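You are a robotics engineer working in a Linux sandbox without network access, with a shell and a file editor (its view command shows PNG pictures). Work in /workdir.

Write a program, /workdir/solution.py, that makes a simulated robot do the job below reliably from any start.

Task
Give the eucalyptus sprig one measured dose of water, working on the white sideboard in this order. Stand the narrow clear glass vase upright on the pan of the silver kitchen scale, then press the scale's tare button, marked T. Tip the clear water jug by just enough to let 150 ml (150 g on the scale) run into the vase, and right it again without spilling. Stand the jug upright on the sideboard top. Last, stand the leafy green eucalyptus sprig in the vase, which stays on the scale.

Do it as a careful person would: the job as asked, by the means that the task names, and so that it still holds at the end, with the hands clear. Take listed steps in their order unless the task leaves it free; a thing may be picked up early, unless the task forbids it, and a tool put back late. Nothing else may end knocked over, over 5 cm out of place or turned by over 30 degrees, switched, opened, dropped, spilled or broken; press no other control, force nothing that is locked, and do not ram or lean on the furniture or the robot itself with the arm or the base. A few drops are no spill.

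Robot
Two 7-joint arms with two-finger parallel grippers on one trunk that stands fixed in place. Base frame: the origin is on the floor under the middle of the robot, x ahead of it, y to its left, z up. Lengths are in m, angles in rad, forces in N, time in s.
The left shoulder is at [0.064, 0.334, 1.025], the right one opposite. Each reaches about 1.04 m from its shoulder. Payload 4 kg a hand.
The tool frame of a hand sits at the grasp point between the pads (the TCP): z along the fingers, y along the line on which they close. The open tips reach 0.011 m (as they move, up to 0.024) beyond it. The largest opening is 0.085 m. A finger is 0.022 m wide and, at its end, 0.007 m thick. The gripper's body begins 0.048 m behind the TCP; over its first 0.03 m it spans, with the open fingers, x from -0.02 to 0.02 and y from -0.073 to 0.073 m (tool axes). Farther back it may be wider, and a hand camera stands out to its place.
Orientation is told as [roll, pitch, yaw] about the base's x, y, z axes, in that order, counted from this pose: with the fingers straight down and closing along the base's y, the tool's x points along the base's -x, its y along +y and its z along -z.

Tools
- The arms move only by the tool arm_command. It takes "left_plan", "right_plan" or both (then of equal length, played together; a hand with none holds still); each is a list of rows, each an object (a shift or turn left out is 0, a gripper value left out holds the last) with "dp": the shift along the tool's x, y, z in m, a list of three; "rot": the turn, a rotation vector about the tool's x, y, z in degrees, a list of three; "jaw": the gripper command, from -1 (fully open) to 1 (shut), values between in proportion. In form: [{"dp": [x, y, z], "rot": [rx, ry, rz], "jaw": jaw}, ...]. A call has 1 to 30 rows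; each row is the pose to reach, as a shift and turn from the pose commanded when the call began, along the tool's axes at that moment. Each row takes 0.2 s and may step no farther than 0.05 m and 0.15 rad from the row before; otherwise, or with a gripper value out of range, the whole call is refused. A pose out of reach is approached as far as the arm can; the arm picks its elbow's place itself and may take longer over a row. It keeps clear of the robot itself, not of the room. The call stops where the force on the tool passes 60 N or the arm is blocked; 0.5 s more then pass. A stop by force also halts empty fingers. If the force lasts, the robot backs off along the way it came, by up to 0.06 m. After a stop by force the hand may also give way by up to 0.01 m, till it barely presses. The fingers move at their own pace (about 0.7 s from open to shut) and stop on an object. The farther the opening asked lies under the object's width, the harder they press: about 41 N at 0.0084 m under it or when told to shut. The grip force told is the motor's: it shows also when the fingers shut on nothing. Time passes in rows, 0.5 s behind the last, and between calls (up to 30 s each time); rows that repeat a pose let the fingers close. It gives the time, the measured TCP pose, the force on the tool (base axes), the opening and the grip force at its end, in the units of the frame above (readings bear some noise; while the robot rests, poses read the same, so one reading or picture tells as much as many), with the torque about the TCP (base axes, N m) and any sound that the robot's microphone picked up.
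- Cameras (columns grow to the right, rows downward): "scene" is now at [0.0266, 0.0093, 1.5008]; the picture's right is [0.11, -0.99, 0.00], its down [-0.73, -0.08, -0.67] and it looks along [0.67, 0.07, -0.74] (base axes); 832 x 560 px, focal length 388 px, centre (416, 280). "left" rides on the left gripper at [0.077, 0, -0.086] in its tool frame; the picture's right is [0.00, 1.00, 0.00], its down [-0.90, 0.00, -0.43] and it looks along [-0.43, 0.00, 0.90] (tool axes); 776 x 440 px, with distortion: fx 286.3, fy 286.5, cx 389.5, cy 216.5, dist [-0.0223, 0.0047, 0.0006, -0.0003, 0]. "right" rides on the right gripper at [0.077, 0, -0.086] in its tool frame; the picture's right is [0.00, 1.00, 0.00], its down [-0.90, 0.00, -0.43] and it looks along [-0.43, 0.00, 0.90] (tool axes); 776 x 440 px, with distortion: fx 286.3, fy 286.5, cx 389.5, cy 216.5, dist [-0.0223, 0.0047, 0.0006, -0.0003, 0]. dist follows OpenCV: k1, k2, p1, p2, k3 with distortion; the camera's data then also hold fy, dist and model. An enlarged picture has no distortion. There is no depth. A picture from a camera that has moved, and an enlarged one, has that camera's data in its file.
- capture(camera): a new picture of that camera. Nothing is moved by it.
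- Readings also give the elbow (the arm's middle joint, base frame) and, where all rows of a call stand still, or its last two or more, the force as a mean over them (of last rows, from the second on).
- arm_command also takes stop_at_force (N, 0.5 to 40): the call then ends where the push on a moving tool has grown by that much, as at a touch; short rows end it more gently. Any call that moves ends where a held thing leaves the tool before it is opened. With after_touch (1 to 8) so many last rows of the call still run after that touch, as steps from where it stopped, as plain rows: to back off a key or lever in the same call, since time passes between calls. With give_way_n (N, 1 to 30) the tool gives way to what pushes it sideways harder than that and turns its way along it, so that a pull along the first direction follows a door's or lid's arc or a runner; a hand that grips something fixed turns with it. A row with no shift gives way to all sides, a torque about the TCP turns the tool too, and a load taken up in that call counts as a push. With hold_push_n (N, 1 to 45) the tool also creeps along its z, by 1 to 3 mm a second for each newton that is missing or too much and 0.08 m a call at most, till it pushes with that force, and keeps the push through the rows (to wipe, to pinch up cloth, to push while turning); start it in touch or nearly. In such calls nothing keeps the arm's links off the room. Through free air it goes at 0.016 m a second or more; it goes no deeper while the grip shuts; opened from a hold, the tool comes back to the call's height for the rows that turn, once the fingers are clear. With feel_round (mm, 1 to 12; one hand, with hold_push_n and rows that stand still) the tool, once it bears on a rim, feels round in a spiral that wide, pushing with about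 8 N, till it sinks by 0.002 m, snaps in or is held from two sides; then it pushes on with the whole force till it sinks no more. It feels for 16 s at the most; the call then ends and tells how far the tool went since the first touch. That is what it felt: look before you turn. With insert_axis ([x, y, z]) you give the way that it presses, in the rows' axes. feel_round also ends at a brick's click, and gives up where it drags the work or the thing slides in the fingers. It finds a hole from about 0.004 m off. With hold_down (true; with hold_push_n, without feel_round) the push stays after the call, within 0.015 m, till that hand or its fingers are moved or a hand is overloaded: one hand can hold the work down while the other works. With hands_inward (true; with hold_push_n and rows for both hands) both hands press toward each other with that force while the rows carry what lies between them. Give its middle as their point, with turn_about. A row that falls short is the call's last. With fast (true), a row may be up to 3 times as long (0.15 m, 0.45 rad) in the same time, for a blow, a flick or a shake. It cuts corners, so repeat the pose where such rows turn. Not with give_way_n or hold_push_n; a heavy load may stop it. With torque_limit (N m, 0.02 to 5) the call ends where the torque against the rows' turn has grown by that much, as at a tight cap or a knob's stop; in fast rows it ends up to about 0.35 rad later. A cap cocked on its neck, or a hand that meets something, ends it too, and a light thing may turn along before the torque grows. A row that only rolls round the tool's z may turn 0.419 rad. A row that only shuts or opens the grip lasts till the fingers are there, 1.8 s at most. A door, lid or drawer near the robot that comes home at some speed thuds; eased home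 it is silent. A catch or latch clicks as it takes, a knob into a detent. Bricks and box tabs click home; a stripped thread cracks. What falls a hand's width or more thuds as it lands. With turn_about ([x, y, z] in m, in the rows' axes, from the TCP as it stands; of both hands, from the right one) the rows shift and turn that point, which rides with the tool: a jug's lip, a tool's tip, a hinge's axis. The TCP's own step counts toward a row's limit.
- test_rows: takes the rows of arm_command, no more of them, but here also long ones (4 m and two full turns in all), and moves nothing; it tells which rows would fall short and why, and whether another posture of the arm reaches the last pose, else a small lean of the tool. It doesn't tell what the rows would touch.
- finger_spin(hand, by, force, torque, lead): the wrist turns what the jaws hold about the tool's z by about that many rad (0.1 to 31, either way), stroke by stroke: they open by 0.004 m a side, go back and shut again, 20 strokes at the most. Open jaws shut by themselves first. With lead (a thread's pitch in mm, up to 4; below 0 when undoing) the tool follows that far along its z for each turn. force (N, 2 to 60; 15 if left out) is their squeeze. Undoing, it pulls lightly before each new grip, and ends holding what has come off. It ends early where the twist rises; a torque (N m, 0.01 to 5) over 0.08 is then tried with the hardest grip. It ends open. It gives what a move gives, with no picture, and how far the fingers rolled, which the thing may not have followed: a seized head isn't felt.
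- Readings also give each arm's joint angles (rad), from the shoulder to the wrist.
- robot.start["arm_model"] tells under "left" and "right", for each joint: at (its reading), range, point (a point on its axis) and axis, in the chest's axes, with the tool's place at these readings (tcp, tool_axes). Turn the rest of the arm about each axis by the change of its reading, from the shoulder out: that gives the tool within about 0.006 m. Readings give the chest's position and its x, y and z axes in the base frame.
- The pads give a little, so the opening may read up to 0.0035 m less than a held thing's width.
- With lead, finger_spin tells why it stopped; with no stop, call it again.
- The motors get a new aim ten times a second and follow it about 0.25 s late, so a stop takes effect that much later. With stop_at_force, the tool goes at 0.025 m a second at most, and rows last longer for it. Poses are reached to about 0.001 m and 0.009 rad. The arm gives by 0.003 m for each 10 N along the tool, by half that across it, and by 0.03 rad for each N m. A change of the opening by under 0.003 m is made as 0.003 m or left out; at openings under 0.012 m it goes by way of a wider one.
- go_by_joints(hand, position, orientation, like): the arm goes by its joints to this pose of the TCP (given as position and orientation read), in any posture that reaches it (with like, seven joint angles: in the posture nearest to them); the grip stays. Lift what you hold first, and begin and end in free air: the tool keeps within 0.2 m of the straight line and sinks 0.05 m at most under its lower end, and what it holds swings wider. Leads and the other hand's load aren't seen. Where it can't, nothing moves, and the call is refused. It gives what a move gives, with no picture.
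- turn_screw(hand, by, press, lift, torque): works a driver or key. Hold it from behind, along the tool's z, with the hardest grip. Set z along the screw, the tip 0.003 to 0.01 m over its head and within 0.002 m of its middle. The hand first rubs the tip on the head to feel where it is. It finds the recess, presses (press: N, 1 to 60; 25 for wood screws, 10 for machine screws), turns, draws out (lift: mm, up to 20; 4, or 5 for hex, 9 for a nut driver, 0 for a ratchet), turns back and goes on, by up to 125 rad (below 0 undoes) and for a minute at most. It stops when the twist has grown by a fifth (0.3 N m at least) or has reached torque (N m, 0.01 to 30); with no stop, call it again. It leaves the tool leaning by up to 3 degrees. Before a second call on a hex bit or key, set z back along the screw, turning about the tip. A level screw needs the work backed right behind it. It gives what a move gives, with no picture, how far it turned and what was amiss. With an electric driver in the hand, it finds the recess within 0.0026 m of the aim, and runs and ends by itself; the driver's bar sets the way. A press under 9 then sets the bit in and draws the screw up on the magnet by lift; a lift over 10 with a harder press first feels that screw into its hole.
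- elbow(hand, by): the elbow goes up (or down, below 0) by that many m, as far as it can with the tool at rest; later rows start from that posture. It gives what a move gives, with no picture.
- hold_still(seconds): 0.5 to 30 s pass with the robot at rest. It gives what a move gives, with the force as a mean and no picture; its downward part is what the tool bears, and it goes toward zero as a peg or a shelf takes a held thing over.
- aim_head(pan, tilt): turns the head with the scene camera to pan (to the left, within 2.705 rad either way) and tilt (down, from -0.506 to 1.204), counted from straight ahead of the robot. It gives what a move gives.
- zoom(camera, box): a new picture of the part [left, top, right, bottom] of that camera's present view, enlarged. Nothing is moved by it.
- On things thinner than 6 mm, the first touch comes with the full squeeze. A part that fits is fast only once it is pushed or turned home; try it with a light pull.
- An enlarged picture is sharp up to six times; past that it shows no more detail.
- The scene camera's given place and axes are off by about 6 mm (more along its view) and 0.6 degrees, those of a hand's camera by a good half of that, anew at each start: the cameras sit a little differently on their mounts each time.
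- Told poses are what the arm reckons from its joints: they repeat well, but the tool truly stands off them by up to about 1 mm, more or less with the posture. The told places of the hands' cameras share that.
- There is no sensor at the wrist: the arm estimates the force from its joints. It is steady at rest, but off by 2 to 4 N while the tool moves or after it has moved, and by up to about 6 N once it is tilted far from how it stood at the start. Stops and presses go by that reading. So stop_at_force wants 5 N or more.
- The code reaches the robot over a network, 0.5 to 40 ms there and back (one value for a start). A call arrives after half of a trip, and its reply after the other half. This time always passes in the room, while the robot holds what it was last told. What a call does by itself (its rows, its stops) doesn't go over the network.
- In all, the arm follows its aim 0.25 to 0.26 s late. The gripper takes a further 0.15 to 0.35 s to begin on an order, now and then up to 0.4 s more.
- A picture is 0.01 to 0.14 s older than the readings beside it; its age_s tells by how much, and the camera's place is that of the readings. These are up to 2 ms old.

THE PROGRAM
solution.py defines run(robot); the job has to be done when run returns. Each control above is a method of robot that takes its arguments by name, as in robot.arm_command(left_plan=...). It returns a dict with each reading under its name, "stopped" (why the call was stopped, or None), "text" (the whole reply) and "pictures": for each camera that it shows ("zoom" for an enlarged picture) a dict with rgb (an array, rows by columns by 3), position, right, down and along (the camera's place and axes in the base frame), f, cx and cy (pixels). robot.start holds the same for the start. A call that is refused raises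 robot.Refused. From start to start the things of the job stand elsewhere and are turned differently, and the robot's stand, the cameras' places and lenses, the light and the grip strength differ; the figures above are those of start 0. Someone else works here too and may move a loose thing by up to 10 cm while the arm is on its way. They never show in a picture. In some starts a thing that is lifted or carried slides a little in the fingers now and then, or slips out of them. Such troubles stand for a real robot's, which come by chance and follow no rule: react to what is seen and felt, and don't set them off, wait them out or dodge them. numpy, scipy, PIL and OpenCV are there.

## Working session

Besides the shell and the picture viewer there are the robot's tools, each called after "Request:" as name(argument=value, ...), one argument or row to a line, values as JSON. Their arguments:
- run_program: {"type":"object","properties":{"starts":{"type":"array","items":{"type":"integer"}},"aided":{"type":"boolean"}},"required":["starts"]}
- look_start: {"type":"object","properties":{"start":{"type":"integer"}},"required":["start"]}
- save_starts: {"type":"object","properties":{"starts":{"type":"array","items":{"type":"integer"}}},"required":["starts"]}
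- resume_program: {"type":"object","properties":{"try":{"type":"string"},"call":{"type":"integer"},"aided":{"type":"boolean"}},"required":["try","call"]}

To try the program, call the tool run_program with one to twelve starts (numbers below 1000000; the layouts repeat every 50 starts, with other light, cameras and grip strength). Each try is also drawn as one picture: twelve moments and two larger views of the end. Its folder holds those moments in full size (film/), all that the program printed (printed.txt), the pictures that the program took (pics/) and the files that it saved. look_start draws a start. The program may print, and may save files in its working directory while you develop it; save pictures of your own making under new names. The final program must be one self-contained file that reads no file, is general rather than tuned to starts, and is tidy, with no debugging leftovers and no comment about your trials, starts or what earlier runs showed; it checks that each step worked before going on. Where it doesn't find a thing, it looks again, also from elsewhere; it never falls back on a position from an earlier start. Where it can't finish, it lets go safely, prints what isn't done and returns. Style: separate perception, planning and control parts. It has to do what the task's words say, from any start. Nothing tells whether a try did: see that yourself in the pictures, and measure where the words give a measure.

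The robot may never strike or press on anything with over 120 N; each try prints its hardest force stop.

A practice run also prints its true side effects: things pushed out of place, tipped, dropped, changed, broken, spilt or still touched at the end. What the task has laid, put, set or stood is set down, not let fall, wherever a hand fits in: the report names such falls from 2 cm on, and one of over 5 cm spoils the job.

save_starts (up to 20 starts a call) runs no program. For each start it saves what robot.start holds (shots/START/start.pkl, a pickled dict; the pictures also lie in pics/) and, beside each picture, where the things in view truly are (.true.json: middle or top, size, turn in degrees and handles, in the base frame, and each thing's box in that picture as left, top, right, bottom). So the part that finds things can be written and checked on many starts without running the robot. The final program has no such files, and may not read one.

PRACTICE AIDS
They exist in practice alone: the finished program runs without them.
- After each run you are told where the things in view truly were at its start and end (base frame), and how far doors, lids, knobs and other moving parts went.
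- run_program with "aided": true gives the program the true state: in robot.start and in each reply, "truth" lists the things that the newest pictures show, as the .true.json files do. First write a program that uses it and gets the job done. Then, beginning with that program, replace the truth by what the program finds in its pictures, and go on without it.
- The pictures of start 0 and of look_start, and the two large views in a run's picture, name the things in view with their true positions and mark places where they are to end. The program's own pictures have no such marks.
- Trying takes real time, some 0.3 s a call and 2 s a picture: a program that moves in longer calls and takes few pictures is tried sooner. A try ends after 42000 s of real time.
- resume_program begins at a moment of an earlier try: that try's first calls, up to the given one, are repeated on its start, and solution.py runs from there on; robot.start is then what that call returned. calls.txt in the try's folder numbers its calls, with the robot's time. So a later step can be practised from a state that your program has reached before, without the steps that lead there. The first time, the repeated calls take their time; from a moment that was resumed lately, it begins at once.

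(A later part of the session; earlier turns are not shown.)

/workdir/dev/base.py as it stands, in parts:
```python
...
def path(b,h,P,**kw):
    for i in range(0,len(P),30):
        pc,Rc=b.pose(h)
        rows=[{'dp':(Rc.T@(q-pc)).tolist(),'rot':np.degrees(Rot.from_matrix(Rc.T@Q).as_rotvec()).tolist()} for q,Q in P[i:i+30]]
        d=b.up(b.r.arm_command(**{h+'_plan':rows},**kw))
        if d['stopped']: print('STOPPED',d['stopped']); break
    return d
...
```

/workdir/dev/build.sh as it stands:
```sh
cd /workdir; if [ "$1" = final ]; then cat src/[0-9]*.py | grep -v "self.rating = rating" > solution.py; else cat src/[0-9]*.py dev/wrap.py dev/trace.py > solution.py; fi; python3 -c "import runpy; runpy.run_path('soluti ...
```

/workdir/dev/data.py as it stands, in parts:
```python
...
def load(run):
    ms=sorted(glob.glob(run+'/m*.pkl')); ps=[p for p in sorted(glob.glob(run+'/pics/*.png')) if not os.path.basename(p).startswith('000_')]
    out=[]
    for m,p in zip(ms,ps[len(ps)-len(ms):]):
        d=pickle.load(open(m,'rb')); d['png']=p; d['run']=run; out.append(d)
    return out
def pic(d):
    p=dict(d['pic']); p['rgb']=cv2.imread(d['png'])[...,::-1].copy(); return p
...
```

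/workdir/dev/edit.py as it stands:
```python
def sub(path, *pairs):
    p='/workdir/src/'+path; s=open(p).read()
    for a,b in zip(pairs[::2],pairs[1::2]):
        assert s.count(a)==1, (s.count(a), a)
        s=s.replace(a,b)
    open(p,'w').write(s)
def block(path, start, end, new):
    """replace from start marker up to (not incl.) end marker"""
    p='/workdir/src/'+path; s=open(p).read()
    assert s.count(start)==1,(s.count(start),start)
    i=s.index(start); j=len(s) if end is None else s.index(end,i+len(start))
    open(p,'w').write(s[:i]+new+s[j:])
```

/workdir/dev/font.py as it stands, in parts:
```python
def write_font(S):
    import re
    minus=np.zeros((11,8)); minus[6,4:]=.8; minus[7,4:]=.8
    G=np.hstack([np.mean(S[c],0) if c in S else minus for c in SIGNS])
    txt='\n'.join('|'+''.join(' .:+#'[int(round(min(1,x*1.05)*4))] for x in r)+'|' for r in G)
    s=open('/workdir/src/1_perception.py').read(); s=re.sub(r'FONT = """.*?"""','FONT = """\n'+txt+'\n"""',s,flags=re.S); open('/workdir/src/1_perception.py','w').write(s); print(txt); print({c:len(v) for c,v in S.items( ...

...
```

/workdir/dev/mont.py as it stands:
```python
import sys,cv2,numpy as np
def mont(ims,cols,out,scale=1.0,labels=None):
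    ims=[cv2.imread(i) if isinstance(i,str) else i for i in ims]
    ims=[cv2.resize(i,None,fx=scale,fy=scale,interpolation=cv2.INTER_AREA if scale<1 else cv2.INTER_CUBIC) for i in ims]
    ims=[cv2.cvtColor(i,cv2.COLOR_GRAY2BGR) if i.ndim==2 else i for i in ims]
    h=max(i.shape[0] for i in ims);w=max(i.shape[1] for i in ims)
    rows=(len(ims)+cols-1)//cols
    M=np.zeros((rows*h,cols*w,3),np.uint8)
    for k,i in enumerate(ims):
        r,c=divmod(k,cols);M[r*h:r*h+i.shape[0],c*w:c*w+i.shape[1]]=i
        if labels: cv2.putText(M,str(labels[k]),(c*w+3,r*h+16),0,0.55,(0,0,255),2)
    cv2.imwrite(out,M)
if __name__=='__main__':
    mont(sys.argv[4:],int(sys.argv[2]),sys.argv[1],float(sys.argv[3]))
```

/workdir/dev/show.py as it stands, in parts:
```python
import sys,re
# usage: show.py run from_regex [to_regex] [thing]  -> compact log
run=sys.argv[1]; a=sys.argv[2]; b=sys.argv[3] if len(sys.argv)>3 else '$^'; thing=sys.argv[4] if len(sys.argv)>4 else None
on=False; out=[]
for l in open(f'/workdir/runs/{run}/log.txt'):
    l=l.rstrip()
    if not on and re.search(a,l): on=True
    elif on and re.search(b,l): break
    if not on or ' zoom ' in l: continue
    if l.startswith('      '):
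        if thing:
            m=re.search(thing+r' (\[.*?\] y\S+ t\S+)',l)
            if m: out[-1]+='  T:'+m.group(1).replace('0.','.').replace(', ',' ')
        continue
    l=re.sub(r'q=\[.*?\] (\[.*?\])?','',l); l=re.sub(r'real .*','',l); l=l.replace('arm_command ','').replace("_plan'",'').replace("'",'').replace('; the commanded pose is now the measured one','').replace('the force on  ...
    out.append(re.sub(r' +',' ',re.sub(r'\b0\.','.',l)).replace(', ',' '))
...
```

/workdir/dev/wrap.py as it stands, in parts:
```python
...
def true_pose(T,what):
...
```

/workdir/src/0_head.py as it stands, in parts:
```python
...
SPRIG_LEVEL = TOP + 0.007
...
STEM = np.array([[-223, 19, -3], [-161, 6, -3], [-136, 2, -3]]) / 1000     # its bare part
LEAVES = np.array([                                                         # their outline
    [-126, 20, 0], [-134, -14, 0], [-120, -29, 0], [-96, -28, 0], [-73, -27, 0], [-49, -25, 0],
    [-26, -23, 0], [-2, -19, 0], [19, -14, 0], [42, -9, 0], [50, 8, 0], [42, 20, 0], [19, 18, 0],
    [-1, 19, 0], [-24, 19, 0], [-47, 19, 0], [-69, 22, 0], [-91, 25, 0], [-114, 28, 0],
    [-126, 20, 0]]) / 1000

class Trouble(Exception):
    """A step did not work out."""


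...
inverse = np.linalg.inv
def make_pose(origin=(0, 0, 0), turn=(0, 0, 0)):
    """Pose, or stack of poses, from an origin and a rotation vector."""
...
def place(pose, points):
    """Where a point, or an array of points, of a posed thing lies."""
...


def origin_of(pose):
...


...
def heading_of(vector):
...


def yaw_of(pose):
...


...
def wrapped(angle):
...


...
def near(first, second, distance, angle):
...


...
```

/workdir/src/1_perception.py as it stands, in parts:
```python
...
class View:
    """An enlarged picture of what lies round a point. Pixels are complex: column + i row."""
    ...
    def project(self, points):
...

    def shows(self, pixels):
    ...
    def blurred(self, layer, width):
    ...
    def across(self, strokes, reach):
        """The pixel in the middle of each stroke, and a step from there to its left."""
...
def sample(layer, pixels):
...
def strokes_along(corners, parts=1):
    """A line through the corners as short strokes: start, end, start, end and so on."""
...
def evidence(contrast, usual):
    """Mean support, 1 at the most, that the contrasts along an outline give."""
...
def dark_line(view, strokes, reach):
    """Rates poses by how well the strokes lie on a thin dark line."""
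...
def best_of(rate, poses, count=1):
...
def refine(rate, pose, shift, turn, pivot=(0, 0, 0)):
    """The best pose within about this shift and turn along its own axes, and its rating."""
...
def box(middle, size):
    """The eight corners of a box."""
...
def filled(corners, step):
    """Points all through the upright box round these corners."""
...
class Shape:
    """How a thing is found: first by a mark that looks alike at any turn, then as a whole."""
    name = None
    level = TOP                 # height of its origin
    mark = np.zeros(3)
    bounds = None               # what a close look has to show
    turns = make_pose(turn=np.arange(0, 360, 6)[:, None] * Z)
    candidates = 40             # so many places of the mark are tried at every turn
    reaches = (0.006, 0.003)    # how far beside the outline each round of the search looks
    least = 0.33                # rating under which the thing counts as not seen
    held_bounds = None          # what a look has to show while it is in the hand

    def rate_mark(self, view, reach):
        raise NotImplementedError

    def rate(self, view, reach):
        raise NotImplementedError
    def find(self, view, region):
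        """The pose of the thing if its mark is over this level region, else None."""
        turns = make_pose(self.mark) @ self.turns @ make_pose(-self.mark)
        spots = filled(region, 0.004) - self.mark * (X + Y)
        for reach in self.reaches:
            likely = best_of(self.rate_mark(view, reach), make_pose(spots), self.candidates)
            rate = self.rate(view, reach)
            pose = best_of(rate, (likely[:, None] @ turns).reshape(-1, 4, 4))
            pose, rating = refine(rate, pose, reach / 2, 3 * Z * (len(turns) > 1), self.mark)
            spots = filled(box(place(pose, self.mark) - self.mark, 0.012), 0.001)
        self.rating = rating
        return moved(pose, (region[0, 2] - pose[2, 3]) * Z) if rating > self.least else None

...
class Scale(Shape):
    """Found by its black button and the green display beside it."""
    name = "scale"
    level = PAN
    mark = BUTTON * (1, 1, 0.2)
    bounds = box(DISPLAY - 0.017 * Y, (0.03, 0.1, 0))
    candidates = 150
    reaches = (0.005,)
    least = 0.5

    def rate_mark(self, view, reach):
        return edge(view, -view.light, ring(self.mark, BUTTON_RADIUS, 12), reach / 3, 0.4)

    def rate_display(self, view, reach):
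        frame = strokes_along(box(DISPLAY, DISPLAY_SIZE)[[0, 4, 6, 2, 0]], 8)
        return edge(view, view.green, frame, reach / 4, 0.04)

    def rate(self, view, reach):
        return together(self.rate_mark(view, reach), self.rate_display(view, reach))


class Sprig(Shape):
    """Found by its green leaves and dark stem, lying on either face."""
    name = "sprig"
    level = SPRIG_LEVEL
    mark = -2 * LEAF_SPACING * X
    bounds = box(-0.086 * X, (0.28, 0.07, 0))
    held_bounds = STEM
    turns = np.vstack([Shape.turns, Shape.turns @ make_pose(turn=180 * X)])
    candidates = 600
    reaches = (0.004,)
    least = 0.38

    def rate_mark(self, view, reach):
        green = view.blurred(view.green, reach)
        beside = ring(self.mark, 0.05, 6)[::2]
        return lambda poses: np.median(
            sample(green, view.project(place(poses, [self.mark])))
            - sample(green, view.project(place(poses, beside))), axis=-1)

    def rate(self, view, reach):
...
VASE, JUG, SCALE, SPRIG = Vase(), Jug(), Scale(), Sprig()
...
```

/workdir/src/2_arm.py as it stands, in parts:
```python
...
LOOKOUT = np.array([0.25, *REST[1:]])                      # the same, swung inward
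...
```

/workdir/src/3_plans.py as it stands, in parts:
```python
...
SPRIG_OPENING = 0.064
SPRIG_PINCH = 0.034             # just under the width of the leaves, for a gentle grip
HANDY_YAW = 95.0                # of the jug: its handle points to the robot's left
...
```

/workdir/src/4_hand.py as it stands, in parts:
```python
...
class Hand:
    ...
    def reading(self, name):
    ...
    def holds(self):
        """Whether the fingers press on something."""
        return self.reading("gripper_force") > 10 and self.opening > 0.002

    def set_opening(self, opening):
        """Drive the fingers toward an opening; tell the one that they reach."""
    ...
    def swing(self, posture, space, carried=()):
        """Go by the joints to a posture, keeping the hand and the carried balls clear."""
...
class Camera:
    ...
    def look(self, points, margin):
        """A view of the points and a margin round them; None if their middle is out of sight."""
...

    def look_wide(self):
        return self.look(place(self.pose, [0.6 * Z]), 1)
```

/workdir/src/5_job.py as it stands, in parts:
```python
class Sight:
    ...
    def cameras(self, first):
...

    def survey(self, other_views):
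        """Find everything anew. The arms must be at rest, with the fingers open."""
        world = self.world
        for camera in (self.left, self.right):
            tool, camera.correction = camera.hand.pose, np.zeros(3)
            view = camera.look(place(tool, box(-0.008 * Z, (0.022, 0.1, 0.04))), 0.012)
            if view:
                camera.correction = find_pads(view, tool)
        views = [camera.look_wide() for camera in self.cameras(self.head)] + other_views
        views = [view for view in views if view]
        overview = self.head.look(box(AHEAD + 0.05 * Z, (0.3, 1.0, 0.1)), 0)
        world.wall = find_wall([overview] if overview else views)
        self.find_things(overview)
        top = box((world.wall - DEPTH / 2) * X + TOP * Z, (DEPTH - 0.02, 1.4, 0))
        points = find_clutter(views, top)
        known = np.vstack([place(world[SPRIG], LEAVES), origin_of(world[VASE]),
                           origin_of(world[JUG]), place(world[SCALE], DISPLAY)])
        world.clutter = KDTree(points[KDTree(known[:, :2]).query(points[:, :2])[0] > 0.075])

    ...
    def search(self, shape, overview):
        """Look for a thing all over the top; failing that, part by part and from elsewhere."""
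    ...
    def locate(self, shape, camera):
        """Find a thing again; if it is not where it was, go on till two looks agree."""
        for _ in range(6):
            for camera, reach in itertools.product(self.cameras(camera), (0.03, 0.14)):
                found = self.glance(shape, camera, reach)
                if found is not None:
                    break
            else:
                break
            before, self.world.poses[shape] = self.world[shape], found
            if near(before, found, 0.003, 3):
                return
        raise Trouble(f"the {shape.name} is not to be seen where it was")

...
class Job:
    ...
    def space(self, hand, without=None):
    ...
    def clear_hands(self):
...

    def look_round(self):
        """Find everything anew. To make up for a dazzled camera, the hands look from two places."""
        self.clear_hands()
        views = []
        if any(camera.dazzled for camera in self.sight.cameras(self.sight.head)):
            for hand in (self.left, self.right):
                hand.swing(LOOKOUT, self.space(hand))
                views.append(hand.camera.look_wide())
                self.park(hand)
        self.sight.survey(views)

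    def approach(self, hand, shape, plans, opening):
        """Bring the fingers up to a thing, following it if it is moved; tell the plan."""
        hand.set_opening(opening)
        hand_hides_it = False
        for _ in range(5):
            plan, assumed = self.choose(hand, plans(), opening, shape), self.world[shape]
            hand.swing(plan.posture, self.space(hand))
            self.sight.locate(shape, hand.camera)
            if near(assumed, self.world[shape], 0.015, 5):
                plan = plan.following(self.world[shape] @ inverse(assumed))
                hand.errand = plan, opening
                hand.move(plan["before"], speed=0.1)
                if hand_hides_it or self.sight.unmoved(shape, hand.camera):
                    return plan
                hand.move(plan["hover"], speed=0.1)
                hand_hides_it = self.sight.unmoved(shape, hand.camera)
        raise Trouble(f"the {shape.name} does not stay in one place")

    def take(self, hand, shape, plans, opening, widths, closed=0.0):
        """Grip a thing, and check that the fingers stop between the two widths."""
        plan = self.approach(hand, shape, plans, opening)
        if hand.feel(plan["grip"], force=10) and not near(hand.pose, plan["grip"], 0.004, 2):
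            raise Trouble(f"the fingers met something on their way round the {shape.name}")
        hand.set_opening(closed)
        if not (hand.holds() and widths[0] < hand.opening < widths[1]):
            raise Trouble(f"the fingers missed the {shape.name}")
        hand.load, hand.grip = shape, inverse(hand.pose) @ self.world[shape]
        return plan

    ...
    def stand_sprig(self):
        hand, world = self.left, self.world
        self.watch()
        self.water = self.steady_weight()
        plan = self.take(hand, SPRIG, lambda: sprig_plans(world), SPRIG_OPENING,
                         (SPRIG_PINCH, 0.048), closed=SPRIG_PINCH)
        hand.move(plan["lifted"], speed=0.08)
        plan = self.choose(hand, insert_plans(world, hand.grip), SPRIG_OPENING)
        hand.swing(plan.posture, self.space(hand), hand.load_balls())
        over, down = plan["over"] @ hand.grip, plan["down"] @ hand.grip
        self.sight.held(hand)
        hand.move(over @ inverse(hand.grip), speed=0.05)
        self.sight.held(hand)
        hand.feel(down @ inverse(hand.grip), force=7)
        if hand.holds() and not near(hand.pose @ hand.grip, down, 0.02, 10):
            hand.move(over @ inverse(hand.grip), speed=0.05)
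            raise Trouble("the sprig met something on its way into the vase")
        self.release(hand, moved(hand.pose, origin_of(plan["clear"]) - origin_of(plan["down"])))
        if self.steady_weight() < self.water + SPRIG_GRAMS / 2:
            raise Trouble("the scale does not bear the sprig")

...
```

View /workdir/dev/v/w.png

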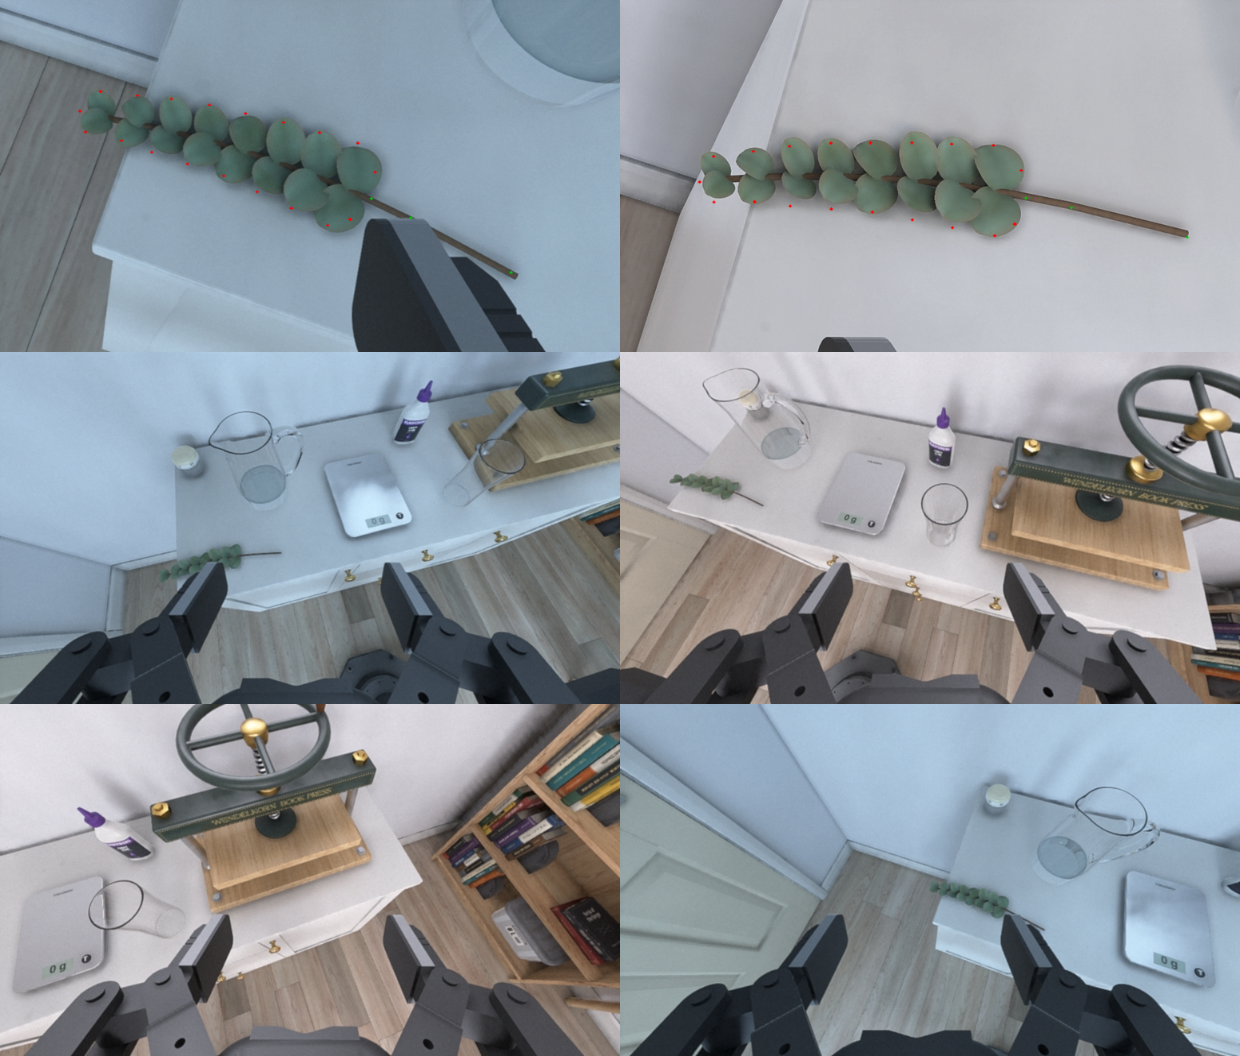

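```bash
cd /workdir && cat > dev/sprigs.py <<'E'
exec(open('/workdir/dev/data.py').read())
import re
def sprig_views(pattern='02[5-9]_*',per=3):
    out=[]
    for run in sorted(glob.glob('/workdir/runs/'+pattern)):
        if not os.path.exists(run+'/log.txt'): continue
        m=re.search(r'survey wall \S+ \[(.*?)\] \[(.*?)\] \[(.*?)\]',open(run+'/log.txt').read())
        if not m: continue
        cor={c:np.array(m[i+1].split(),float)/1000 for i,c in enumerate(('scene','left','right'))}
        seen=set()
        for d in load(run):
            if d['tag']!='sprig' or 'eucalyptus sprig' not in d['truth'] or d['truth']['eucalyptus sprig']['tilt']>5 or d['camera']=='right': continue
            T=true_pose(d['truth'],'sprig'); key=(d['camera'],round(d['pic']['position'][2],1))
            if key in seen or abs(T[2,3]-SPRIG_LEVEL)>.003: continue
            v=View(pic(d),place(T,SPRIG.mark),cor[d['camera']])
            if not v.shows(v.project(place(T,SPRIG.bounds*.9))).all() or v.scale<1000: continue
            seen.add(key); out.append((run[-12:],key,v,T))
    return out
E
cat > /tmp/a.py <<'E'
exec(open('/workdir/dev/sprigs.py').read())
V=sprig_views(); print(len(V))
r=.004
lay=[(v.blurred(v.green,r*.6),v.blurred(-v.light,r*.6)) for *_,v,T in V]
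def leafrate(L,i,P):
    v=V[i][2]; m,s=v.across(place(P,strokes_along(L,2)),r*.7)
    return sum(evidence(sample(l,m+s)-sample(l,m-s),u) for l,u in zip(lay[i],(.08,.4)))/2
L=LEAVES.copy(); P=[]
for n,k,v,T in V:
    stem=dark_line(v,strokes_along(STEM,20),.005); beyond=dark_line(v,strokes_along([STEM[0],1.25*STEM[0]-STEM[1]/4],5),.005)
    p,ra=refine(lambda p:stem(p)-beyond(p)/8,T,.003*(X+Y),0); P.append(p)
E=np.array([origin_of(inverse(x[3])@p) for x,p in zip(V,P)]); print('stem offs',np.median(E,0)*1000,E.std(0)*1000)
tot=lambda L:np.mean([leafrate(L,i,P[i][None]) for i in range(len(V))])
print(tot(L))
for it in range(7):
    for j in range(len(L)-1):
        for ax in ((1,2) if 2<j<9 or 11<j<18 else (0,1,2)):
            c=[]
            for d in (0,-.001,.001):
                M=L.copy(); M[j,ax]+=d; M[:,2]=np.clip(M[:,2],-.005,.009); M[-1]=M[0]; c.append((tot(M)-(d!=0)*1e-4,M))
            L=max(c,key=lambda x:x[0])[1]
    print(tot(L),flush=True)
print((L*1000).round().astype(int).tolist())
E
timeout 550 python3 /tmp/a.py
```

```text
68
stem offs [-2.35908394  0.5000296   0.        ] [4.92437761 2.35502319 0.        ]
0.38246593
0.39837047
0.40604246
0.41013765
0.41316614
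0.4149053
0.41643226
0.4171574
[[-127, 21, 0], [-135, -20, 1], [-122, -30, 0], [-96, -29, 2], [-73, -28, 7], [-49, -25, -1], [-26, -23, 1], [-2, -19, 6], [19, -15, 0], [49, -8, -1], [51, 15, 5], [43, 19, 4], [19, 16, -2], [-1, 15, 4], [-24, 17, 3], [-47, 18, -1], [-69, 19, 6], [-91, 24, 1], [-114, 28, -1], [-127, 21, 0]]
```

```bash
cd /workdir && cat > /tmp/e.py <<'E'
exec(open('/workdir/dev/edit.py').read())
sub('1_perception.py','''    reaches = (0.006, 0.003) ''','''    nudges = make_pose()[None]  # tried on the best of them
    reaches = (0.006, 0.003) ''',
'''            pose, rating = refine(rate, pose, reach / 2, 3 * Z * (len(turns) > 1), self.mark)
''','''            pose = best_of(rate, pose @ self.nudges)
            pose, rating = refine(rate, pose, reach / 2, 3 * Z * (len(turns) > 1), self.mark)
''','''    candidates = 600
''','''    candidates = 600
    nudges = make_pose(filled(box(0, (0.06, 0.016, 0)), 0.002)[:, None],
                       np.arange(-5, 6)[:, None] * Z).reshape(-1, 4, 4)
''')
E
python3 /tmp/e.py; sed -i 's/^V=sprig_views(); print(len(V))/ALL=sprig_views(); V=[x for x in ALL if x[1][0]=="left"]; print(len(V))/; s/; P.append(p)/; P.append(T)/' /tmp/a.py; cat >> /tmp/a.py <<'E'
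np.set_printoptions(suppress=True,precision=1,linewidth=200)
for LEAVES in (LEAVES,L):
  for cam in ('left','scene'):
    R=[]
    for n,k,v,T in ALL:
        if k[0]!=cam: continue
        p=SPRIG.find(v,box(place(T,SPRIG.mark)+(.007,-.011,0),(.06,.06,0)))
        R.append([*origin_of(inverse(T)@p)[:2]*1000,wrapped(heading_of(p[:3,0])-yaw_of(T)),SPRIG.rating*100] if p is not None else [np.nan]*3+[SPRIG.rating*100])
    R=np.array(R); print(cam,len(R),np.isnan(R[:,0]).sum(),'mean',np.nanmean(R,0),'sd',np.nanstd(R,0),'min',np.nanmin(R,0),'max',np.nanmax(R,0))
E
timeout 570 python3 /tmp/a.py
```

```text
50
stem offs [0. 0. 0.] [6.09005653e-14 3.07863326e-14 0.00000000e+00]
0.4035102
0.41729856
0.42347604
0.42694896
0.42963418
0.43204525
0.43327138
0.4345081
[[-128, 23, -1], [-137, -19, 1], [-122, -29, 1], [-96, -28, 3], [-73, -27, 7], [-49, -25, 0], [-26, -22, 3], [-2, -18, 7], [19, -14, 0], [47, -8, -1], [48, 4, 0], [44, 20, 0], [19, 16, 1], [-1, 17, 6], [-24, 17, 6], [-47, 18, 0], [-69, 20, 7], [-91, 24, 3], [-115, 29, 0], [-128, 23, -1]]
left 50 0 mean [-0.9 -0.5 -0.3 53.6] sd [2.4 1.2 0.4 3.3] min [-9.5 -4.3 -1.  41.5] max [ 3.2  2.5  0.6 57.1]
scene 18 0 mean [-0.2 -1.5 -0.7 54.7] sd [5.8 3.8 0.4 0.7] min [-13.  -11.9  -1.8  53.1] max [12.8  4.9 -0.1 55.7]
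left 50 0 mean [-0.3  0.1 -0.  54.7] sd [2.  1.3 0.4 3.2] min [-6.7 -4.2 -0.9 43. ] max [ 4.3  3.2  1.  57.8]
scene 18 0 mean [ 1.1 -0.6 -0.3 55.9] sd [5.4 4.3 0.5 0.6] min [-11.  -13.5  -1.3  54.4] max [12.6  5.9  0.7 56.8]
```

```bash
cd /workdir && cat > /tmp/e.py <<'E'
exec(open('/workdir/dev/edit.py').read())
block('0_head.py','    [-126, 20, 0], [-134','\n\nclass Trouble','''    [-128, 23, -1], [-137, -19, 1], [-122, -29, 1], [-96, -28, 3], [-73, -27, 7], [-49, -25, 0],
    [-26, -22, 3], [-2, -18, 7], [19, -14, 0], [47, -8, -1], [48, 4, 0], [44, 20, 0], [19, 16, 1],
    [-1, 17, 6], [-24, 17, 6], [-47, 18, 0], [-69, 20, 7], [-91, 24, 3], [-115, 29, 0],
    [-128, 23, -1]]) / 1000
''')
sub('4_hand.py','self.reading("gripper_force") > 10 and','self.reading("gripper_force") > 2 and')
sub('3_plans.py','SPRIG_PINCH = 0.034             # just under the width of the leaves, for a gentle grip','SPRIG_PINCHES = (0.0385, 0.034) # down to just under the width of the leaves, for a gentle grip')
sub('5_job.py','widths, closed=0.0):','widths, closings=(0,)):','''        hand.set_opening(closed)
''','''        for closed in closings:
            if not hand.holds():
                hand.set_opening(closed)
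''','(SPRIG_PINCH, 0.048), closed=SPRIG_PINCH)','(0.034, 0.048), SPRIG_PINCHES)',
'''        for _ in range(6):
            for camera, reach''','''        for slack in (1, 1, 1, 2, 3, 4):
            for camera, reach''','near(before, found, 0.003, 3)','near(before, found, 0.003 * slack, 3 * slack)',
'''    def survey(self, other_views):
        """Find everything anew. The arms must be at rest, with the fingers open."""''','''    def wide_views(self, *cameras):
        return [camera.look(place(camera.pose, [Z]), 2) for camera in cameras if not camera.dazzled]

    def survey(self, other_views=()):
        """Find everything anew. The hands must be out of the way, with the fingers open."""''',
'''        views = [camera.look_wide() for camera in self.cameras(self.head)] + other_views
        views = [view for view in views if view]
''','''        views = [*self.wide_views(self.head, self.left, self.right), *other_views]
        if len(views) < 3:
            raise Trouble("the top is seen from too few sides")
''')
sub('4_hand.py','''
    def look_wide(self):
        return self.look(place(self.pose, [0.6 * Z]), 1)
''','')
block('5_job.py','    def look_round(self):','    def approach(self','''    def look_round(self):
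        """Find everything anew; failing that, once more with the hands' cameras elsewhere."""
        self.clear_hands()
        try:
            self.sight.survey()
        except Trouble:
            views = self.sight.wide_views(self.left.camera, self.right.camera)
            for hand in (self.left, self.right):
                hand.swing(LOOKOUT, self.space(hand))
            self.sight.survey(views)

''')
E
python3 /tmp/e.py && sh dev/build.sh; python3 dev/show.py 028_start14 '## stand_vase' '## look_round' vase | tail -32 | cut -c1-170
```

```text
1708 solution.py
 > plan ([down clear] 1.3 [.86 .43 .04 2.15 -1.5 -.99 .63])
97 t=80.7 go_by_joints {hand: right} p=[.5193 -.1087 1.4355] w=.0853 g=.1 F=[.8 -2.8 3.9]   T:[.646 -.205 .9] y-59.0 t0
98 t=84.3 go_by_joints {hand: right} p=[.553 -.1695 1.0114] w=.0853 g=.0 F=[-1.8 -1.1 3.5]   T:[.723 -.185 .9] y-45.0 t0
99 t=85.3 hold_still {seconds: .5} p=[.4554 .4733 1.2115] w=.0853 g=.2 F=[1.5 -.8 -.3]   T:[.723 -.185 .9] y-45.0 t0
 > glance vase right .03 None r=.11
 > glance vase right .14 [725 -186 820] y0 t0.0 r=.49
 > glance vase right .03 [726 -186 820] y0 t0.0 r=.61
 > plan ([down clear] .5 [.73 .54 .01 1.93 -1.48 -.92 .76])
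103 t=87.1 go_by_joints {hand: right} p=[.6325 -.152 1.0114] w=.0853 g=.1 F=[-1.8 -1.1 5.0]   T:[.723 -.185 .9] y-45.0 t0
104 t=88.1 hold_still {seconds: .5} p=[.4554 .4733 1.2114] w=.0853 g=.1 F=[1.5 -.8 .1]   T:[.723 -.185 .9] y-45.0 t0
 > glance vase right .03 [724 -186 820] y0 t0.0 r=.62
106 t=90.1 {right: 7} p=[.6688 -.1663 .9321] w=.0853 g=.1 F=[-.5 .4 2.8]   T:[.723 -.185 .9] y-45.0 t0
 > glance vase right .02 [724 -186 820] y0 t0.0 r=.54
108 t=93.7 {right: 15 stop_at_force: 10} p=[.7237 -.1854 .905] w=.0853 g=.1 F=[.3 -1.2 3.0]   T:[.723 -.185 .9] y-45.0 t0
109 t=95.3 {right: 1} p=[.7238 -.1852 .9053] w=.0707 g=29.7 F=[-1.9 -1.2 3.5]   T:[.723 -.185 .9] y-45.0 t0
110 t=97.0 {right: 6} p=[.7239 -.1854 .9452] w=.0707 g=29.5 F=[-2.1 -1.3 -.4]   T:[.723 -.185 .94] y-45.0 t0
 > glance scale scene .02 None r=.53
 > glance scale right .02 None r=.53
 > glance scale left .02 None r=.46
 > glance scale scene .03 None r=.46
 > glance scale scene .14 None r=.46
 > glance scale right .03 None r=.46
 > glance scale right .14 None r=.46
 > glance scale left .03 None r=.46
 > glance scale left .14 None r=.45
114 t=101.0 {right: 16} p=[.715 .0242 .9445] w=.0707 g=29.5 F=[-.8 -1.2 .4]   T:[.714 .024 .939] y-45.0 t0
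115 t=104.2 {right: 19 stop_at_force: 5.5} p=[.7152 .0237 .9234] w=.0707 g=30.0 F=[-.2 -1.2 2.0] stopped in row 14 (right hand): touch; the commanded pose now lies on the
116 t=105.8 {right: 10 stop_at_force: 5.5} p=[.715 .0238 .9234] w=.0707 g=29.6 F=[-.8 -3.2 -.8] stopped in row 5 (right hand): touch; the commanded pose now lies on the r
117 t=106.9 {right: 1} p=[.715 .0238 .9236] w=.0853 g=.0 F=[-1.2 -2.5 2.5]   T:[.714 .024 .918] y-45.0 t0
118 t=110.0 {right: 13} p=[.6043 .0639 1.0276] w=.0853 g=.1 F=[-.2 -.5 2.3]   T:[.714 .024 .918] y-45.0 t0
 > glance scale right .03 [727 17 838] y-0 t0.0 r=.57
 > glance vase right .03 [715 23 838] y0 t0.0 r=.62
```

```bash
cd /workdir && cat > dev/ratings.py <<'E'
import re,glob,collections,sys,numpy as np
R=collections.defaultdict(list)
for f in glob.glob(f'/workdir/runs/{sys.argv[1]}_*/log.txt'):
    prev=''
    for l in open(f):
        m=re.search(r'glance (\w+) (\w+) \S+ (None|\[).* r=([-\d.]+)',l)
        if m and ' zoom ' in prev: R[m[1],m[2],m[3]!='None'].append(float(m[4]))
        prev=l
for k in sorted(R): print(k,len(R[k]),np.percentile(R[k],[0,5,25,50,75,95,100]).round(2))
E
python3 dev/ratings.py '02[3-9]'; timeout 500 python3 dev/t_find.py scale 2>&1 | head -12
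```

```text
('jug', 'left', False) 23 [0.18 0.46 0.47 0.49 0.6  0.71 0.72]
('jug', 'left', True) 230 [0.58 0.63 0.67 0.71 0.73 0.76 0.77]
('jug', 'right', True) 1 [0.61 0.61 0.61 0.61 0.61 0.61 0.61]
('jug', 'scene', False) 5 [0.1  0.12 0.21 0.61 0.62 0.62 0.62]
('jug', 'scene', True) 79 [0.39 0.68 0.71 0.74 0.75 0.76 0.77]
('scale', 'left', False) 6 [0.45 0.45 0.46 0.48 0.5  0.5  0.5 ]
('scale', 'left', True) 3 [0.51 0.51 0.51 0.51 0.51 0.51 0.51]
('scale', 'right', False) 8 [0.33 0.33 0.34 0.4  0.46 0.47 0.47]
('scale', 'right', True) 224 [0.52 0.53 0.54 0.55 0.56 0.57 0.59]
('scale', 'scene', False) 11 [0.01 0.1  0.22 0.56 0.56 0.56 0.57]
('scale', 'scene', True) 67 [0.52 0.53 0.53 0.54 0.54 0.55 0.56]
('sprig', 'left', False) 31 [0.12 0.14 0.22 0.28 0.32 0.32 0.36]
('sprig', 'left', True) 186 [0.41 0.46 0.53 0.55 0.56 0.57 0.57]
('sprig', 'right', False) 27 [0.13 0.24 0.31 0.34 0.36 0.38 0.38]
('sprig', 'right', True) 11 [0.38 0.4  0.42 0.45 0.48 0.5  0.53]
('sprig', 'scene', False) 39 [0.02 0.06 0.14 0.23 0.26 0.36 0.4 ]
('sprig', 'scene', True) 51 [0.41 0.54 0.54 0.55 0.55 0.56 0.56]
('vase', 'right', False) 30 [0.1  0.1  0.32 0.36 0.42 0.49 0.52]
('vase', 'right', True) 239 [0.37 0.45 0.61 0.66 0.72 0.78 0.82]
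('vase', 'scene', False) 4 [0.05 0.14 0.52 0.67 0.67 0.67 0.67]
('vase', 'scene', True) 75 [0.52 0.55 0.57 0.63 0.7  0.74 0.77]
scale scene zoom wide 0.25s
[[-12. -19.  14.   3.   3.   6.  15.   2.   0.  -1.   3.   2.   3.  -1.]
 [-12.   4. -19.  -3.   5.  -2. -12.  -2.  -3.  -6.  13.  -8.  -3.  -9.]
 [ -0.  -1.  -1.  -0.   1.  -1.  -0.  -1.  -0.  -1.  -1.  -0.  -1.  -1.]
 [ 60.  61.  59.  61.  63.  59.  62.  61.  61.  60.  60.  63.  61.  60.]]
absent [39. 43. 38. 41. 41. 40. 41. 37. 42. 41. 38. 44. 42. 40.]
scale right zoom scale 0.13s
[[999. 999. 999. 999. 999. 999. 999. 999. 999. 999. 999. 999. 999.]
 [999. 999. 999. 999. 999. 999. 999. 999. 999. 999. 999. 999. 999.]
 [  0.   0.   0.   0.   0.   0.   0.   0.   0.   0.   0.   0.   0.]
 [  4.   9.  10.   9.   9.   4.   7.   9.   5.   4.   9.  10.   9.]]
scale right capture scale 0.08s
```

```bash
cd /workdir && sed -i 's/^    least = 0.5$/    least = 0.47/' src/1_perception.py && sh dev/build.sh
```

```text
1708 solution.py
```

Request:
run_program(
  starts=[14,15,18,20,22,23,24,25],
  aided=true,
)

```text
start 14: the program ran to its end; ended at 350 s after 360 calls; force stops 0; side effects: none; picture: runs/029_start14/film.png
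truly, at the start (base frame, m): glass vase middle [0.646, -0.205, 0.9], turned -59.0 degrees; kitchen scale pan top [0.728, 0.017, 0.838], turned -90.0 degrees; kitchen scale tare button middle [0.624, -0.038, 0.839], slid to -0.0 (shut 0.0, open 0.002); water jug middle [0.783, 0.241, 0.925], turned -81.0 degrees; sideboard top top [0.762, -0.15, 0.82], turned -90.0 degrees; eucalyptus sprig middle [0.622, 0.395, 0.828], turned 79.0 degrees
truly, at the end (base frame, m): glass vase middle [0.712, 0.023, 0.918], turned -59.0 degrees; kitchen scale pan top [0.728, 0.017, 0.838], turned -90.0 degrees; kitchen scale tare button middle [0.624, -0.038, 0.839], slid to -0.0 (shut 0.0, open 0.002); water jug middle [0.776, 0.289, 0.925], turned 95.0 degrees; sideboard top top [0.762, -0.15, 0.82], turned -90.0 degrees; eucalyptus sprig middle [0.694, 0.026, 0.98], turned -131.0 degrees; press wheel middle [0.75, -0.505, 1.114], turned to 0.0 degrees (shut 0.0, open 2400.0); press platen middle [0.75, -0.5, 0.925], slid to 0.0 (shut 0.0, open 0.06)
truly, parts that move: kitchen scale tare button slides from 0 (shut) to 2 (open) mm: -0 at the start, -0 to 1.5 on the way, -0 at the end; press wheel turns from 0 (shut) to 2400 (open) degrees: 0 at the start, 0 to 0 on the way, 0 at the end; press platen slides from 0 (shut) to 60 (open) mm: 0 at the start, 0 to 0 on the way, 0 at the end; top sideboard drawer slides from 0 (shut) to 328 (open) mm: 0 at the start, 0 to 0 on the way, 0 at the end; dial turns from 0 (shut) to 355 (open) degrees: 0 at the start, 0 to 0 on the way, 0 at the end
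The vase holds 152 g of water.
The job is done.

start 15: the program ran to its end; ended at 351 s after 396 calls; force stops 0; side effects: none; picture: runs/029_start15/film.png
truly, at the start (base frame, m): glass vase middle [0.704, -0.276, 0.9], turned 55.0 degrees; kitchen scale pan top [0.81, -0.08, 0.838], turned -90.0 degrees; kitchen scale tare button middle [0.706, -0.135, 0.839], slid to -0.0 (shut 0.0, open 0.002); water jug middle [0.786, 0.213, 0.925], turned 129.0 degrees; sideboard top top [0.812, -0.2, 0.82], turned -90.0 degrees; eucalyptus sprig middle [0.767, 0.393, 0.828], turned -7.0 degrees
truly, at the end (base frame, m): glass vase middle [0.794, -0.074, 0.918], turned 56.0 degrees; kitchen scale pan top [0.81, -0.08, 0.838], turned -90.0 degrees; kitchen scale tare button middle [0.706, -0.135, 0.839], slid to -0.0 (shut 0.0, open 0.002); water jug middle [0.79, 0.218, 0.925], turned 114.0 degrees; sideboard top top [0.812, -0.2, 0.82], turned -90.0 degrees; eucalyptus sprig middle [0.79, -0.069, 0.987], turned -108.0 degrees; press wheel middle [0.8, -0.555, 1.114], turned to 0.0 degrees (shut 0.0, open 2400.0)
truly, parts that move: kitchen scale tare button slides from 0 (shut) to 2 (open) mm: -0 at the start, -0 to 1.5 on the way, -0 at the end; press wheel turns from 0 (shut) to 2400 (open) degrees: 0 at the start, 0 to 0 on the way, 0 at the end; press platen slides from 0 (shut) to 60 (open) mm: 0 at the start, 0 to 0 on the way, 0 at the end; top sideboard drawer slides from 0 (shut) to 328 (open) mm: 0 at the start, 0 to 0 on the way, 0 at the end; dial turns from 0 (shut) to 355 (open) degrees: 0 at the start, 0 to 0 on the way, 0 at the end
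Trouble: the left hand did not get through: stopped in row 7 (left hand): the held thing left the tool; the commanded pose is now the measured one
The vase holds 153 g of water.
The job is done.

start 18: the program ran to its end; ended at 307 s after 369 calls; force stops 0; side effects: none; picture: runs/029_start18/film.png
truly, at the start (base frame, m): glass vase middle [0.629, -0.264, 0.9], turned 106.0 degrees; kitchen scale pan top [0.778, -0.062, 0.838], turned -90.0 degrees; kitchen scale tare button middle [0.674, -0.117, 0.839], slid to -0.0 (shut 0.0, open 0.002); water jug middle [0.733, 0.25, 0.925], turned 149.0 degrees; sideboard top top [0.812, -0.15, 0.82], turned -90.0 degrees; eucalyptus sprig middle [0.755, 0.427, 0.828], turned 176.0 degrees
truly, at the end (base frame, m): glass vase middle [0.764, -0.054, 0.918], turned 109.0 degrees; kitchen scale pan top [0.778, -0.062, 0.838], turned -90.0 degrees; kitchen scale tare button middle [0.674, -0.117, 0.839], slid to -0.0 (shut 0.0, open 0.002); water jug middle [0.757, 0.268, 0.925], turned 83.0 degrees; sideboard top top [0.812, -0.15, 0.82], turned -90.0 degrees; eucalyptus sprig middle [0.747, -0.044, 0.984], turned -157.0 degrees; press wheel middle [0.8, -0.505, 1.114], turned to 0.0 degrees (shut 0.0, open 2400.0); press platen middle [0.8, -0.5, 0.925], slid to 0.0 (shut 0.0, open 0.06)
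truly, parts that move: kitchen scale tare button slides from 0 (shut) to 2 (open) mm: -0 at the start, -0 to 1.5 on the way, -0 at the end; press wheel turns from 0 (shut) to 2400 (open) degrees: 0 at the start, 0 to 0 on the way, 0 at the end; press platen slides from 0 (shut) to 60 (open) mm: 0 at the start, 0 to 0 on the way, 0 at the end; top sideboard drawer slides from 0 (shut) to 328 (open) mm: 0 at the start, 0 to 0 on the way, 0 at the end; dial turns from 0 (shut) to 355 (open) degrees: 0 at the start, 0 to 0 on the way, 0 at the end; left sideboard door turns from 0 (shut) to 108 (open) degrees: 0 at the start, 0 to 0 on the way, 0 at the end
The vase holds 152 g of water.
The job is done.

start 20: the program ran to its end; ended at 337 s after 354 calls; force stops 0; side effects: none; picture: runs/029_start20/film.png
truly, at the start (base frame, m): glass vase middle [0.694, -0.23, 0.9], turned -107.0 degrees; kitchen scale pan top [0.828, 0.01, 0.838], turned -90.0 degrees; kitchen scale tare button middle [0.724, -0.045, 0.839], slid to -0.0 (shut 0.0, open 0.002); water jug middle [0.776, 0.235, 0.925], turned -149.0 degrees; sideboard top top [0.862, -0.15, 0.82], turned -90.0 degrees; eucalyptus sprig middle [0.826, 0.398, 0.828], turned -177.0 degrees
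truly, at the end (base frame, m): glass vase middle [0.811, 0.019, 0.918], turned -106.0 degrees; kitchen scale pan top [0.828, 0.01, 0.838], turned -90.0 degrees; kitchen scale tare button middle [0.724, -0.045, 0.839], slid to -0.0 (shut 0.0, open 0.002); water jug middle [0.8, 0.194, 0.925], turned 60.0 degrees; sideboard top top [0.862, -0.15, 0.82], turned -90.0 degrees; eucalyptus sprig middle [0.794, 0.03, 0.983], turned -147.0 degrees; press wheel middle [0.85, -0.505, 1.114], turned to 0.0 degrees (shut 0.0, open 2400.0)
truly, parts that move: kitchen scale tare button slides from 0 (shut) to 2 (open) mm: -0 at the start, -0 to 0.9 on the way, -0 at the end; press wheel turns from 0 (shut) to 2400 (open) degrees: 0 at the start, 0 to 0 on the way, 0 at the end; press platen slides from 0 (shut) to 60 (open) mm: 0 at the start, 0 to 0 on the way, 0 at the end; top sideboard drawer slides from 0 (shut) to 328 (open) mm: 0 at the start, 0 to 0 on the way, 0 at the end; dial turns from 0 (shut) to 355 (open) degrees: 0 at the start, 0 to 0 on the way, 0 at the end; left sideboard door turns from 0 (shut) to 108 (open) degrees: 0 at the start, 0 to 0 on the way, 0 at the end
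The vase holds 152 g of water.
The job is done.

start 22: the program ran to its end; ended at 357 s after 387 calls; force stops 0; side effects: none; picture: runs/029_start22/film.png
truly, at the start (base frame, m): glass vase middle [0.639, -0.224, 0.9], turned 84.0 degrees; kitchen scale pan top [0.738, -0.03, 0.838], turned -90.0 degrees; kitchen scale tare button middle [0.634, -0.085, 0.839], slid to -0.0 (shut 0.0, open 0.002); water jug middle [0.877, 0.188, 0.925], turned 46.0 degrees; sideboard top top [0.812, -0.15, 0.82], turned -90.0 degrees; eucalyptus sprig middle [0.67, 0.277, 0.828], turned 81.0 degrees
truly, at the end (base frame, m): glass vase middle [0.715, -0.018, 0.918], turned 84.0 degrees; kitchen scale pan top [0.738, -0.03, 0.838], turned -90.0 degrees; kitchen scale tare button middle [0.634, -0.085, 0.839], slid to -0.0 (shut 0.0, open 0.002); water jug middle [0.792, 0.216, 0.925], turned 88.0 degrees; sideboard top top [0.812, -0.15, 0.82], turned -90.0 degrees; eucalyptus sprig middle [0.697, -0.006, 0.985], turned -158.0 degrees; press wheel middle [0.8, -0.505, 1.114], turned to 0.0 degrees (shut 0.0, open 2400.0); press platen middle [0.8, -0.5, 0.925], slid to 0.0 (shut 0.0, open 0.06)
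truly, parts that move: kitchen scale tare button slides from 0 (shut) to 2 (open) mm: -0 at the start, -0 to 1.5 on the way, -0 at the end; press wheel turns from 0 (shut) to 2400 (open) degrees: 0 at the start, 0 to 0 on the way, 0 at the end; press platen slides from 0 (shut) to 60 (open) mm: 0 at the start, 0 to 0 on the way, 0 at the end; top sideboard drawer slides from 0 (shut) to 328 (open) mm: 0 at the start, 0 to 0 on the way, 0 at the end; dial turns from 0 (shut) to 355 (open) degrees: 0 at the start, 0 to 0 on the way, 0 at the end; left sideboard door turns from 0 (shut) to 108 (open) degrees: 0 at the start, 0 to 0 on the way, 0 at the end
Trouble: the vase does not stand on the pan
The vase holds 155 g of water.
The job is done.

start 23: the program ran to its end; ended at 294 s after 323 calls; force stops 0; side effects: none; picture: runs/029_start23/film.png
truly, at the start (base frame, m): glass vase middle [0.738, -0.298, 0.9], turned 147.0 degrees; kitchen scale pan top [0.828, -0.079, 0.838], turned -90.0 degrees; kitchen scale tare button middle [0.724, -0.134, 0.839], slid to -0.0 (shut 0.0, open 0.002); water jug middle [0.796, 0.118, 0.925], turned 36.0 degrees; sideboard top top [0.862, -0.25, 0.82], turned -90.0 degrees; eucalyptus sprig middle [0.747, 0.299, 0.828], turned 172.0 degrees
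truly, at the end (base frame, m): glass vase middle [0.818, -0.071, 0.918], turned 158.0 degrees; kitchen scale pan top [0.828, -0.079, 0.838], turned -90.0 degrees; kitchen scale tare button middle [0.724, -0.134, 0.839], slid to -0.0 (shut 0.0, open 0.002); water jug middle [0.773, 0.132, 0.925], turned 95.0 degrees; sideboard top top [0.862, -0.25, 0.82], turned -90.0 degrees; eucalyptus sprig middle [0.814, -0.067, 0.987], turned -96.0 degrees; press wheel middle [0.85, -0.605, 1.114], turned to 0.0 degrees (shut 0.0, open 2400.0)
truly, parts that move: kitchen scale tare button slides from 0 (shut) to 2 (open) mm: -0 at the start, -0 to 1.1 on the way, -0 at the end; press wheel turns from 0 (shut) to 2400 (open) degrees: 0 at the start, 0 to 0 on the way, 0 at the end; press platen slides from 0 (shut) to 60 (open) mm: 0 at the start, 0 to 0 on the way, 0 at the end; top sideboard drawer slides from 0 (shut) to 328 (open) mm: 0 at the start, 0 to 0 on the way, 0 at the end; dial turns from 0 (shut) to 355 (open) degrees: 0 at the start, 0 to 0 on the way, 0 at the end; left sideboard door turns from 0 (shut) to 108 (open) degrees: 0 at the start, 0 to 0 on the way, 0 at the end
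The vase holds 148 g of water.
The job is done.

start 24: the program ran to its end; ended at 336 s after 350 calls; force stops 0; side effects: none; picture: runs/029_start24/film.png
truly, at the start (base frame, m): glass vase middle [0.648, -0.279, 0.9], turned -9.0 degrees; kitchen scale pan top [0.778, -0.018, 0.838], turned -90.0 degrees; kitchen scale tare button middle [0.674, -0.073, 0.839], slid to -0.0 (shut 0.0, open 0.002); water jug middle [0.84, 0.196, 0.925], turned 145.0 degrees; sideboard top top [0.812, -0.2, 0.82], turned -90.0 degrees; eucalyptus sprig middle [0.763, 0.38, 0.828], turned -180.0 degrees
truly, at the end (base frame, m): glass vase middle [0.764, -0.011, 0.918], turned -9.0 degrees; kitchen scale pan top [0.778, -0.018, 0.838], turned -90.0 degrees; kitchen scale tare button middle [0.674, -0.073, 0.839], slid to -0.0 (shut 0.0, open 0.002); water jug middle [0.798, 0.244, 0.925], turned 99.0 degrees; sideboard top top [0.812, -0.2, 0.82], turned -90.0 degrees; eucalyptus sprig middle [0.76, -0.006, 0.987], turned -112.0 degrees; press wheel middle [0.8, -0.555, 1.114], turned to 0.0 degrees (shut 0.0, open 2400.0)
truly, parts that move: kitchen scale tare button slides from 0 (shut) to 2 (open) mm: -0 at the start, -0 to 1.3 on the way, -0 at the end; press wheel turns from 0 (shut) to 2400 (open) degrees: 0 at the start, 0 to 0 on the way, 0 at the end; press platen slides from 0 (shut) to 60 (open) mm: 0 at the start, 0 to 0 on the way, 0 at the end; top sideboard drawer slides from 0 (shut) to 328 (open) mm: 0 at the start, 0 to 0 on the way, 0 at the end; dial turns from 0 (shut) to 355 (open) degrees: 0 at the start, 0 to 0 on the way, 0 at the end; left sideboard door turns from 0 (shut) to 108 (open) degrees: 0 at the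 start, 0 to 0 on the way, 0 at the end
The vase holds 151 g of water.
The job is done.

start 25: the program ran to its end; ended at 321 s after 328 calls; force stops 0; side effects: none; picture: runs/029_start25/film.png
truly, at the start (base frame, m): glass vase middle [0.728, -0.258, 0.9], turned 92.0 degrees; kitchen scale pan top [0.807, -0.03, 0.838], turned -90.0 degrees; kitchen scale tare button middle [0.703, -0.085, 0.839], slid to -0.0 (shut 0.0, open 0.002); water jug middle [0.884, 0.2, 0.925], turned -34.0 degrees; sideboard top top [0.812, -0.15, 0.82], turned -90.0 degrees; eucalyptus sprig middle [0.743, 0.386, 0.828], turned 176.0 degrees
truly, at the end (base frame, m): glass vase middle [0.796, -0.025, 0.918], turned 91.0 degrees; kitchen scale pan top [0.807, -0.03, 0.838], turned -90.0 degrees; kitchen scale tare button middle [0.703, -0.085, 0.839], slid to -0.0 (shut 0.0, open 0.002); water jug middle [0.779, 0.234, 0.925], turned 100.0 degrees; sideboard top top [0.812, -0.15, 0.82], turned -90.0 degrees; eucalyptus sprig middle [0.777, -0.015, 0.984], turned -145.0 degrees; press wheel middle [0.8, -0.505, 1.114], turned to 0.0 degrees (shut 0.0, open 2400.0); press platen middle [0.8, -0.5, 0.925], slid to 0.0 (shut 0.0, open 0.06)
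truly, parts that move: kitchen scale tare button slides from 0 (shut) to 2 (open) mm: -0 at the start, -0 to 1.5 on the way, -0 at the end; press wheel turns from 0 (shut) to 2400 (open) degrees: 0 at the start, 0 to 0 on the way, 0 at the end; press platen slides from 0 (shut) to 60 (open) mm: 0 at the start, 0 to 0 on the way, 0 at the end; top sideboard drawer slides from 0 (shut) to 328 (open) mm: 0 at the start, 0 to 0 on the way, 0 at the end; dial turns from 0 (shut) to 355 (open) degrees: 0 at the start, 0 to 0 on the way, 0 at the end; left sideboard door turns from 0 (shut) to 108 (open) degrees: 0 at the start, 0 to 0 on the way, 0 at the end
The vase holds 149 g of water.
The job is done.
```

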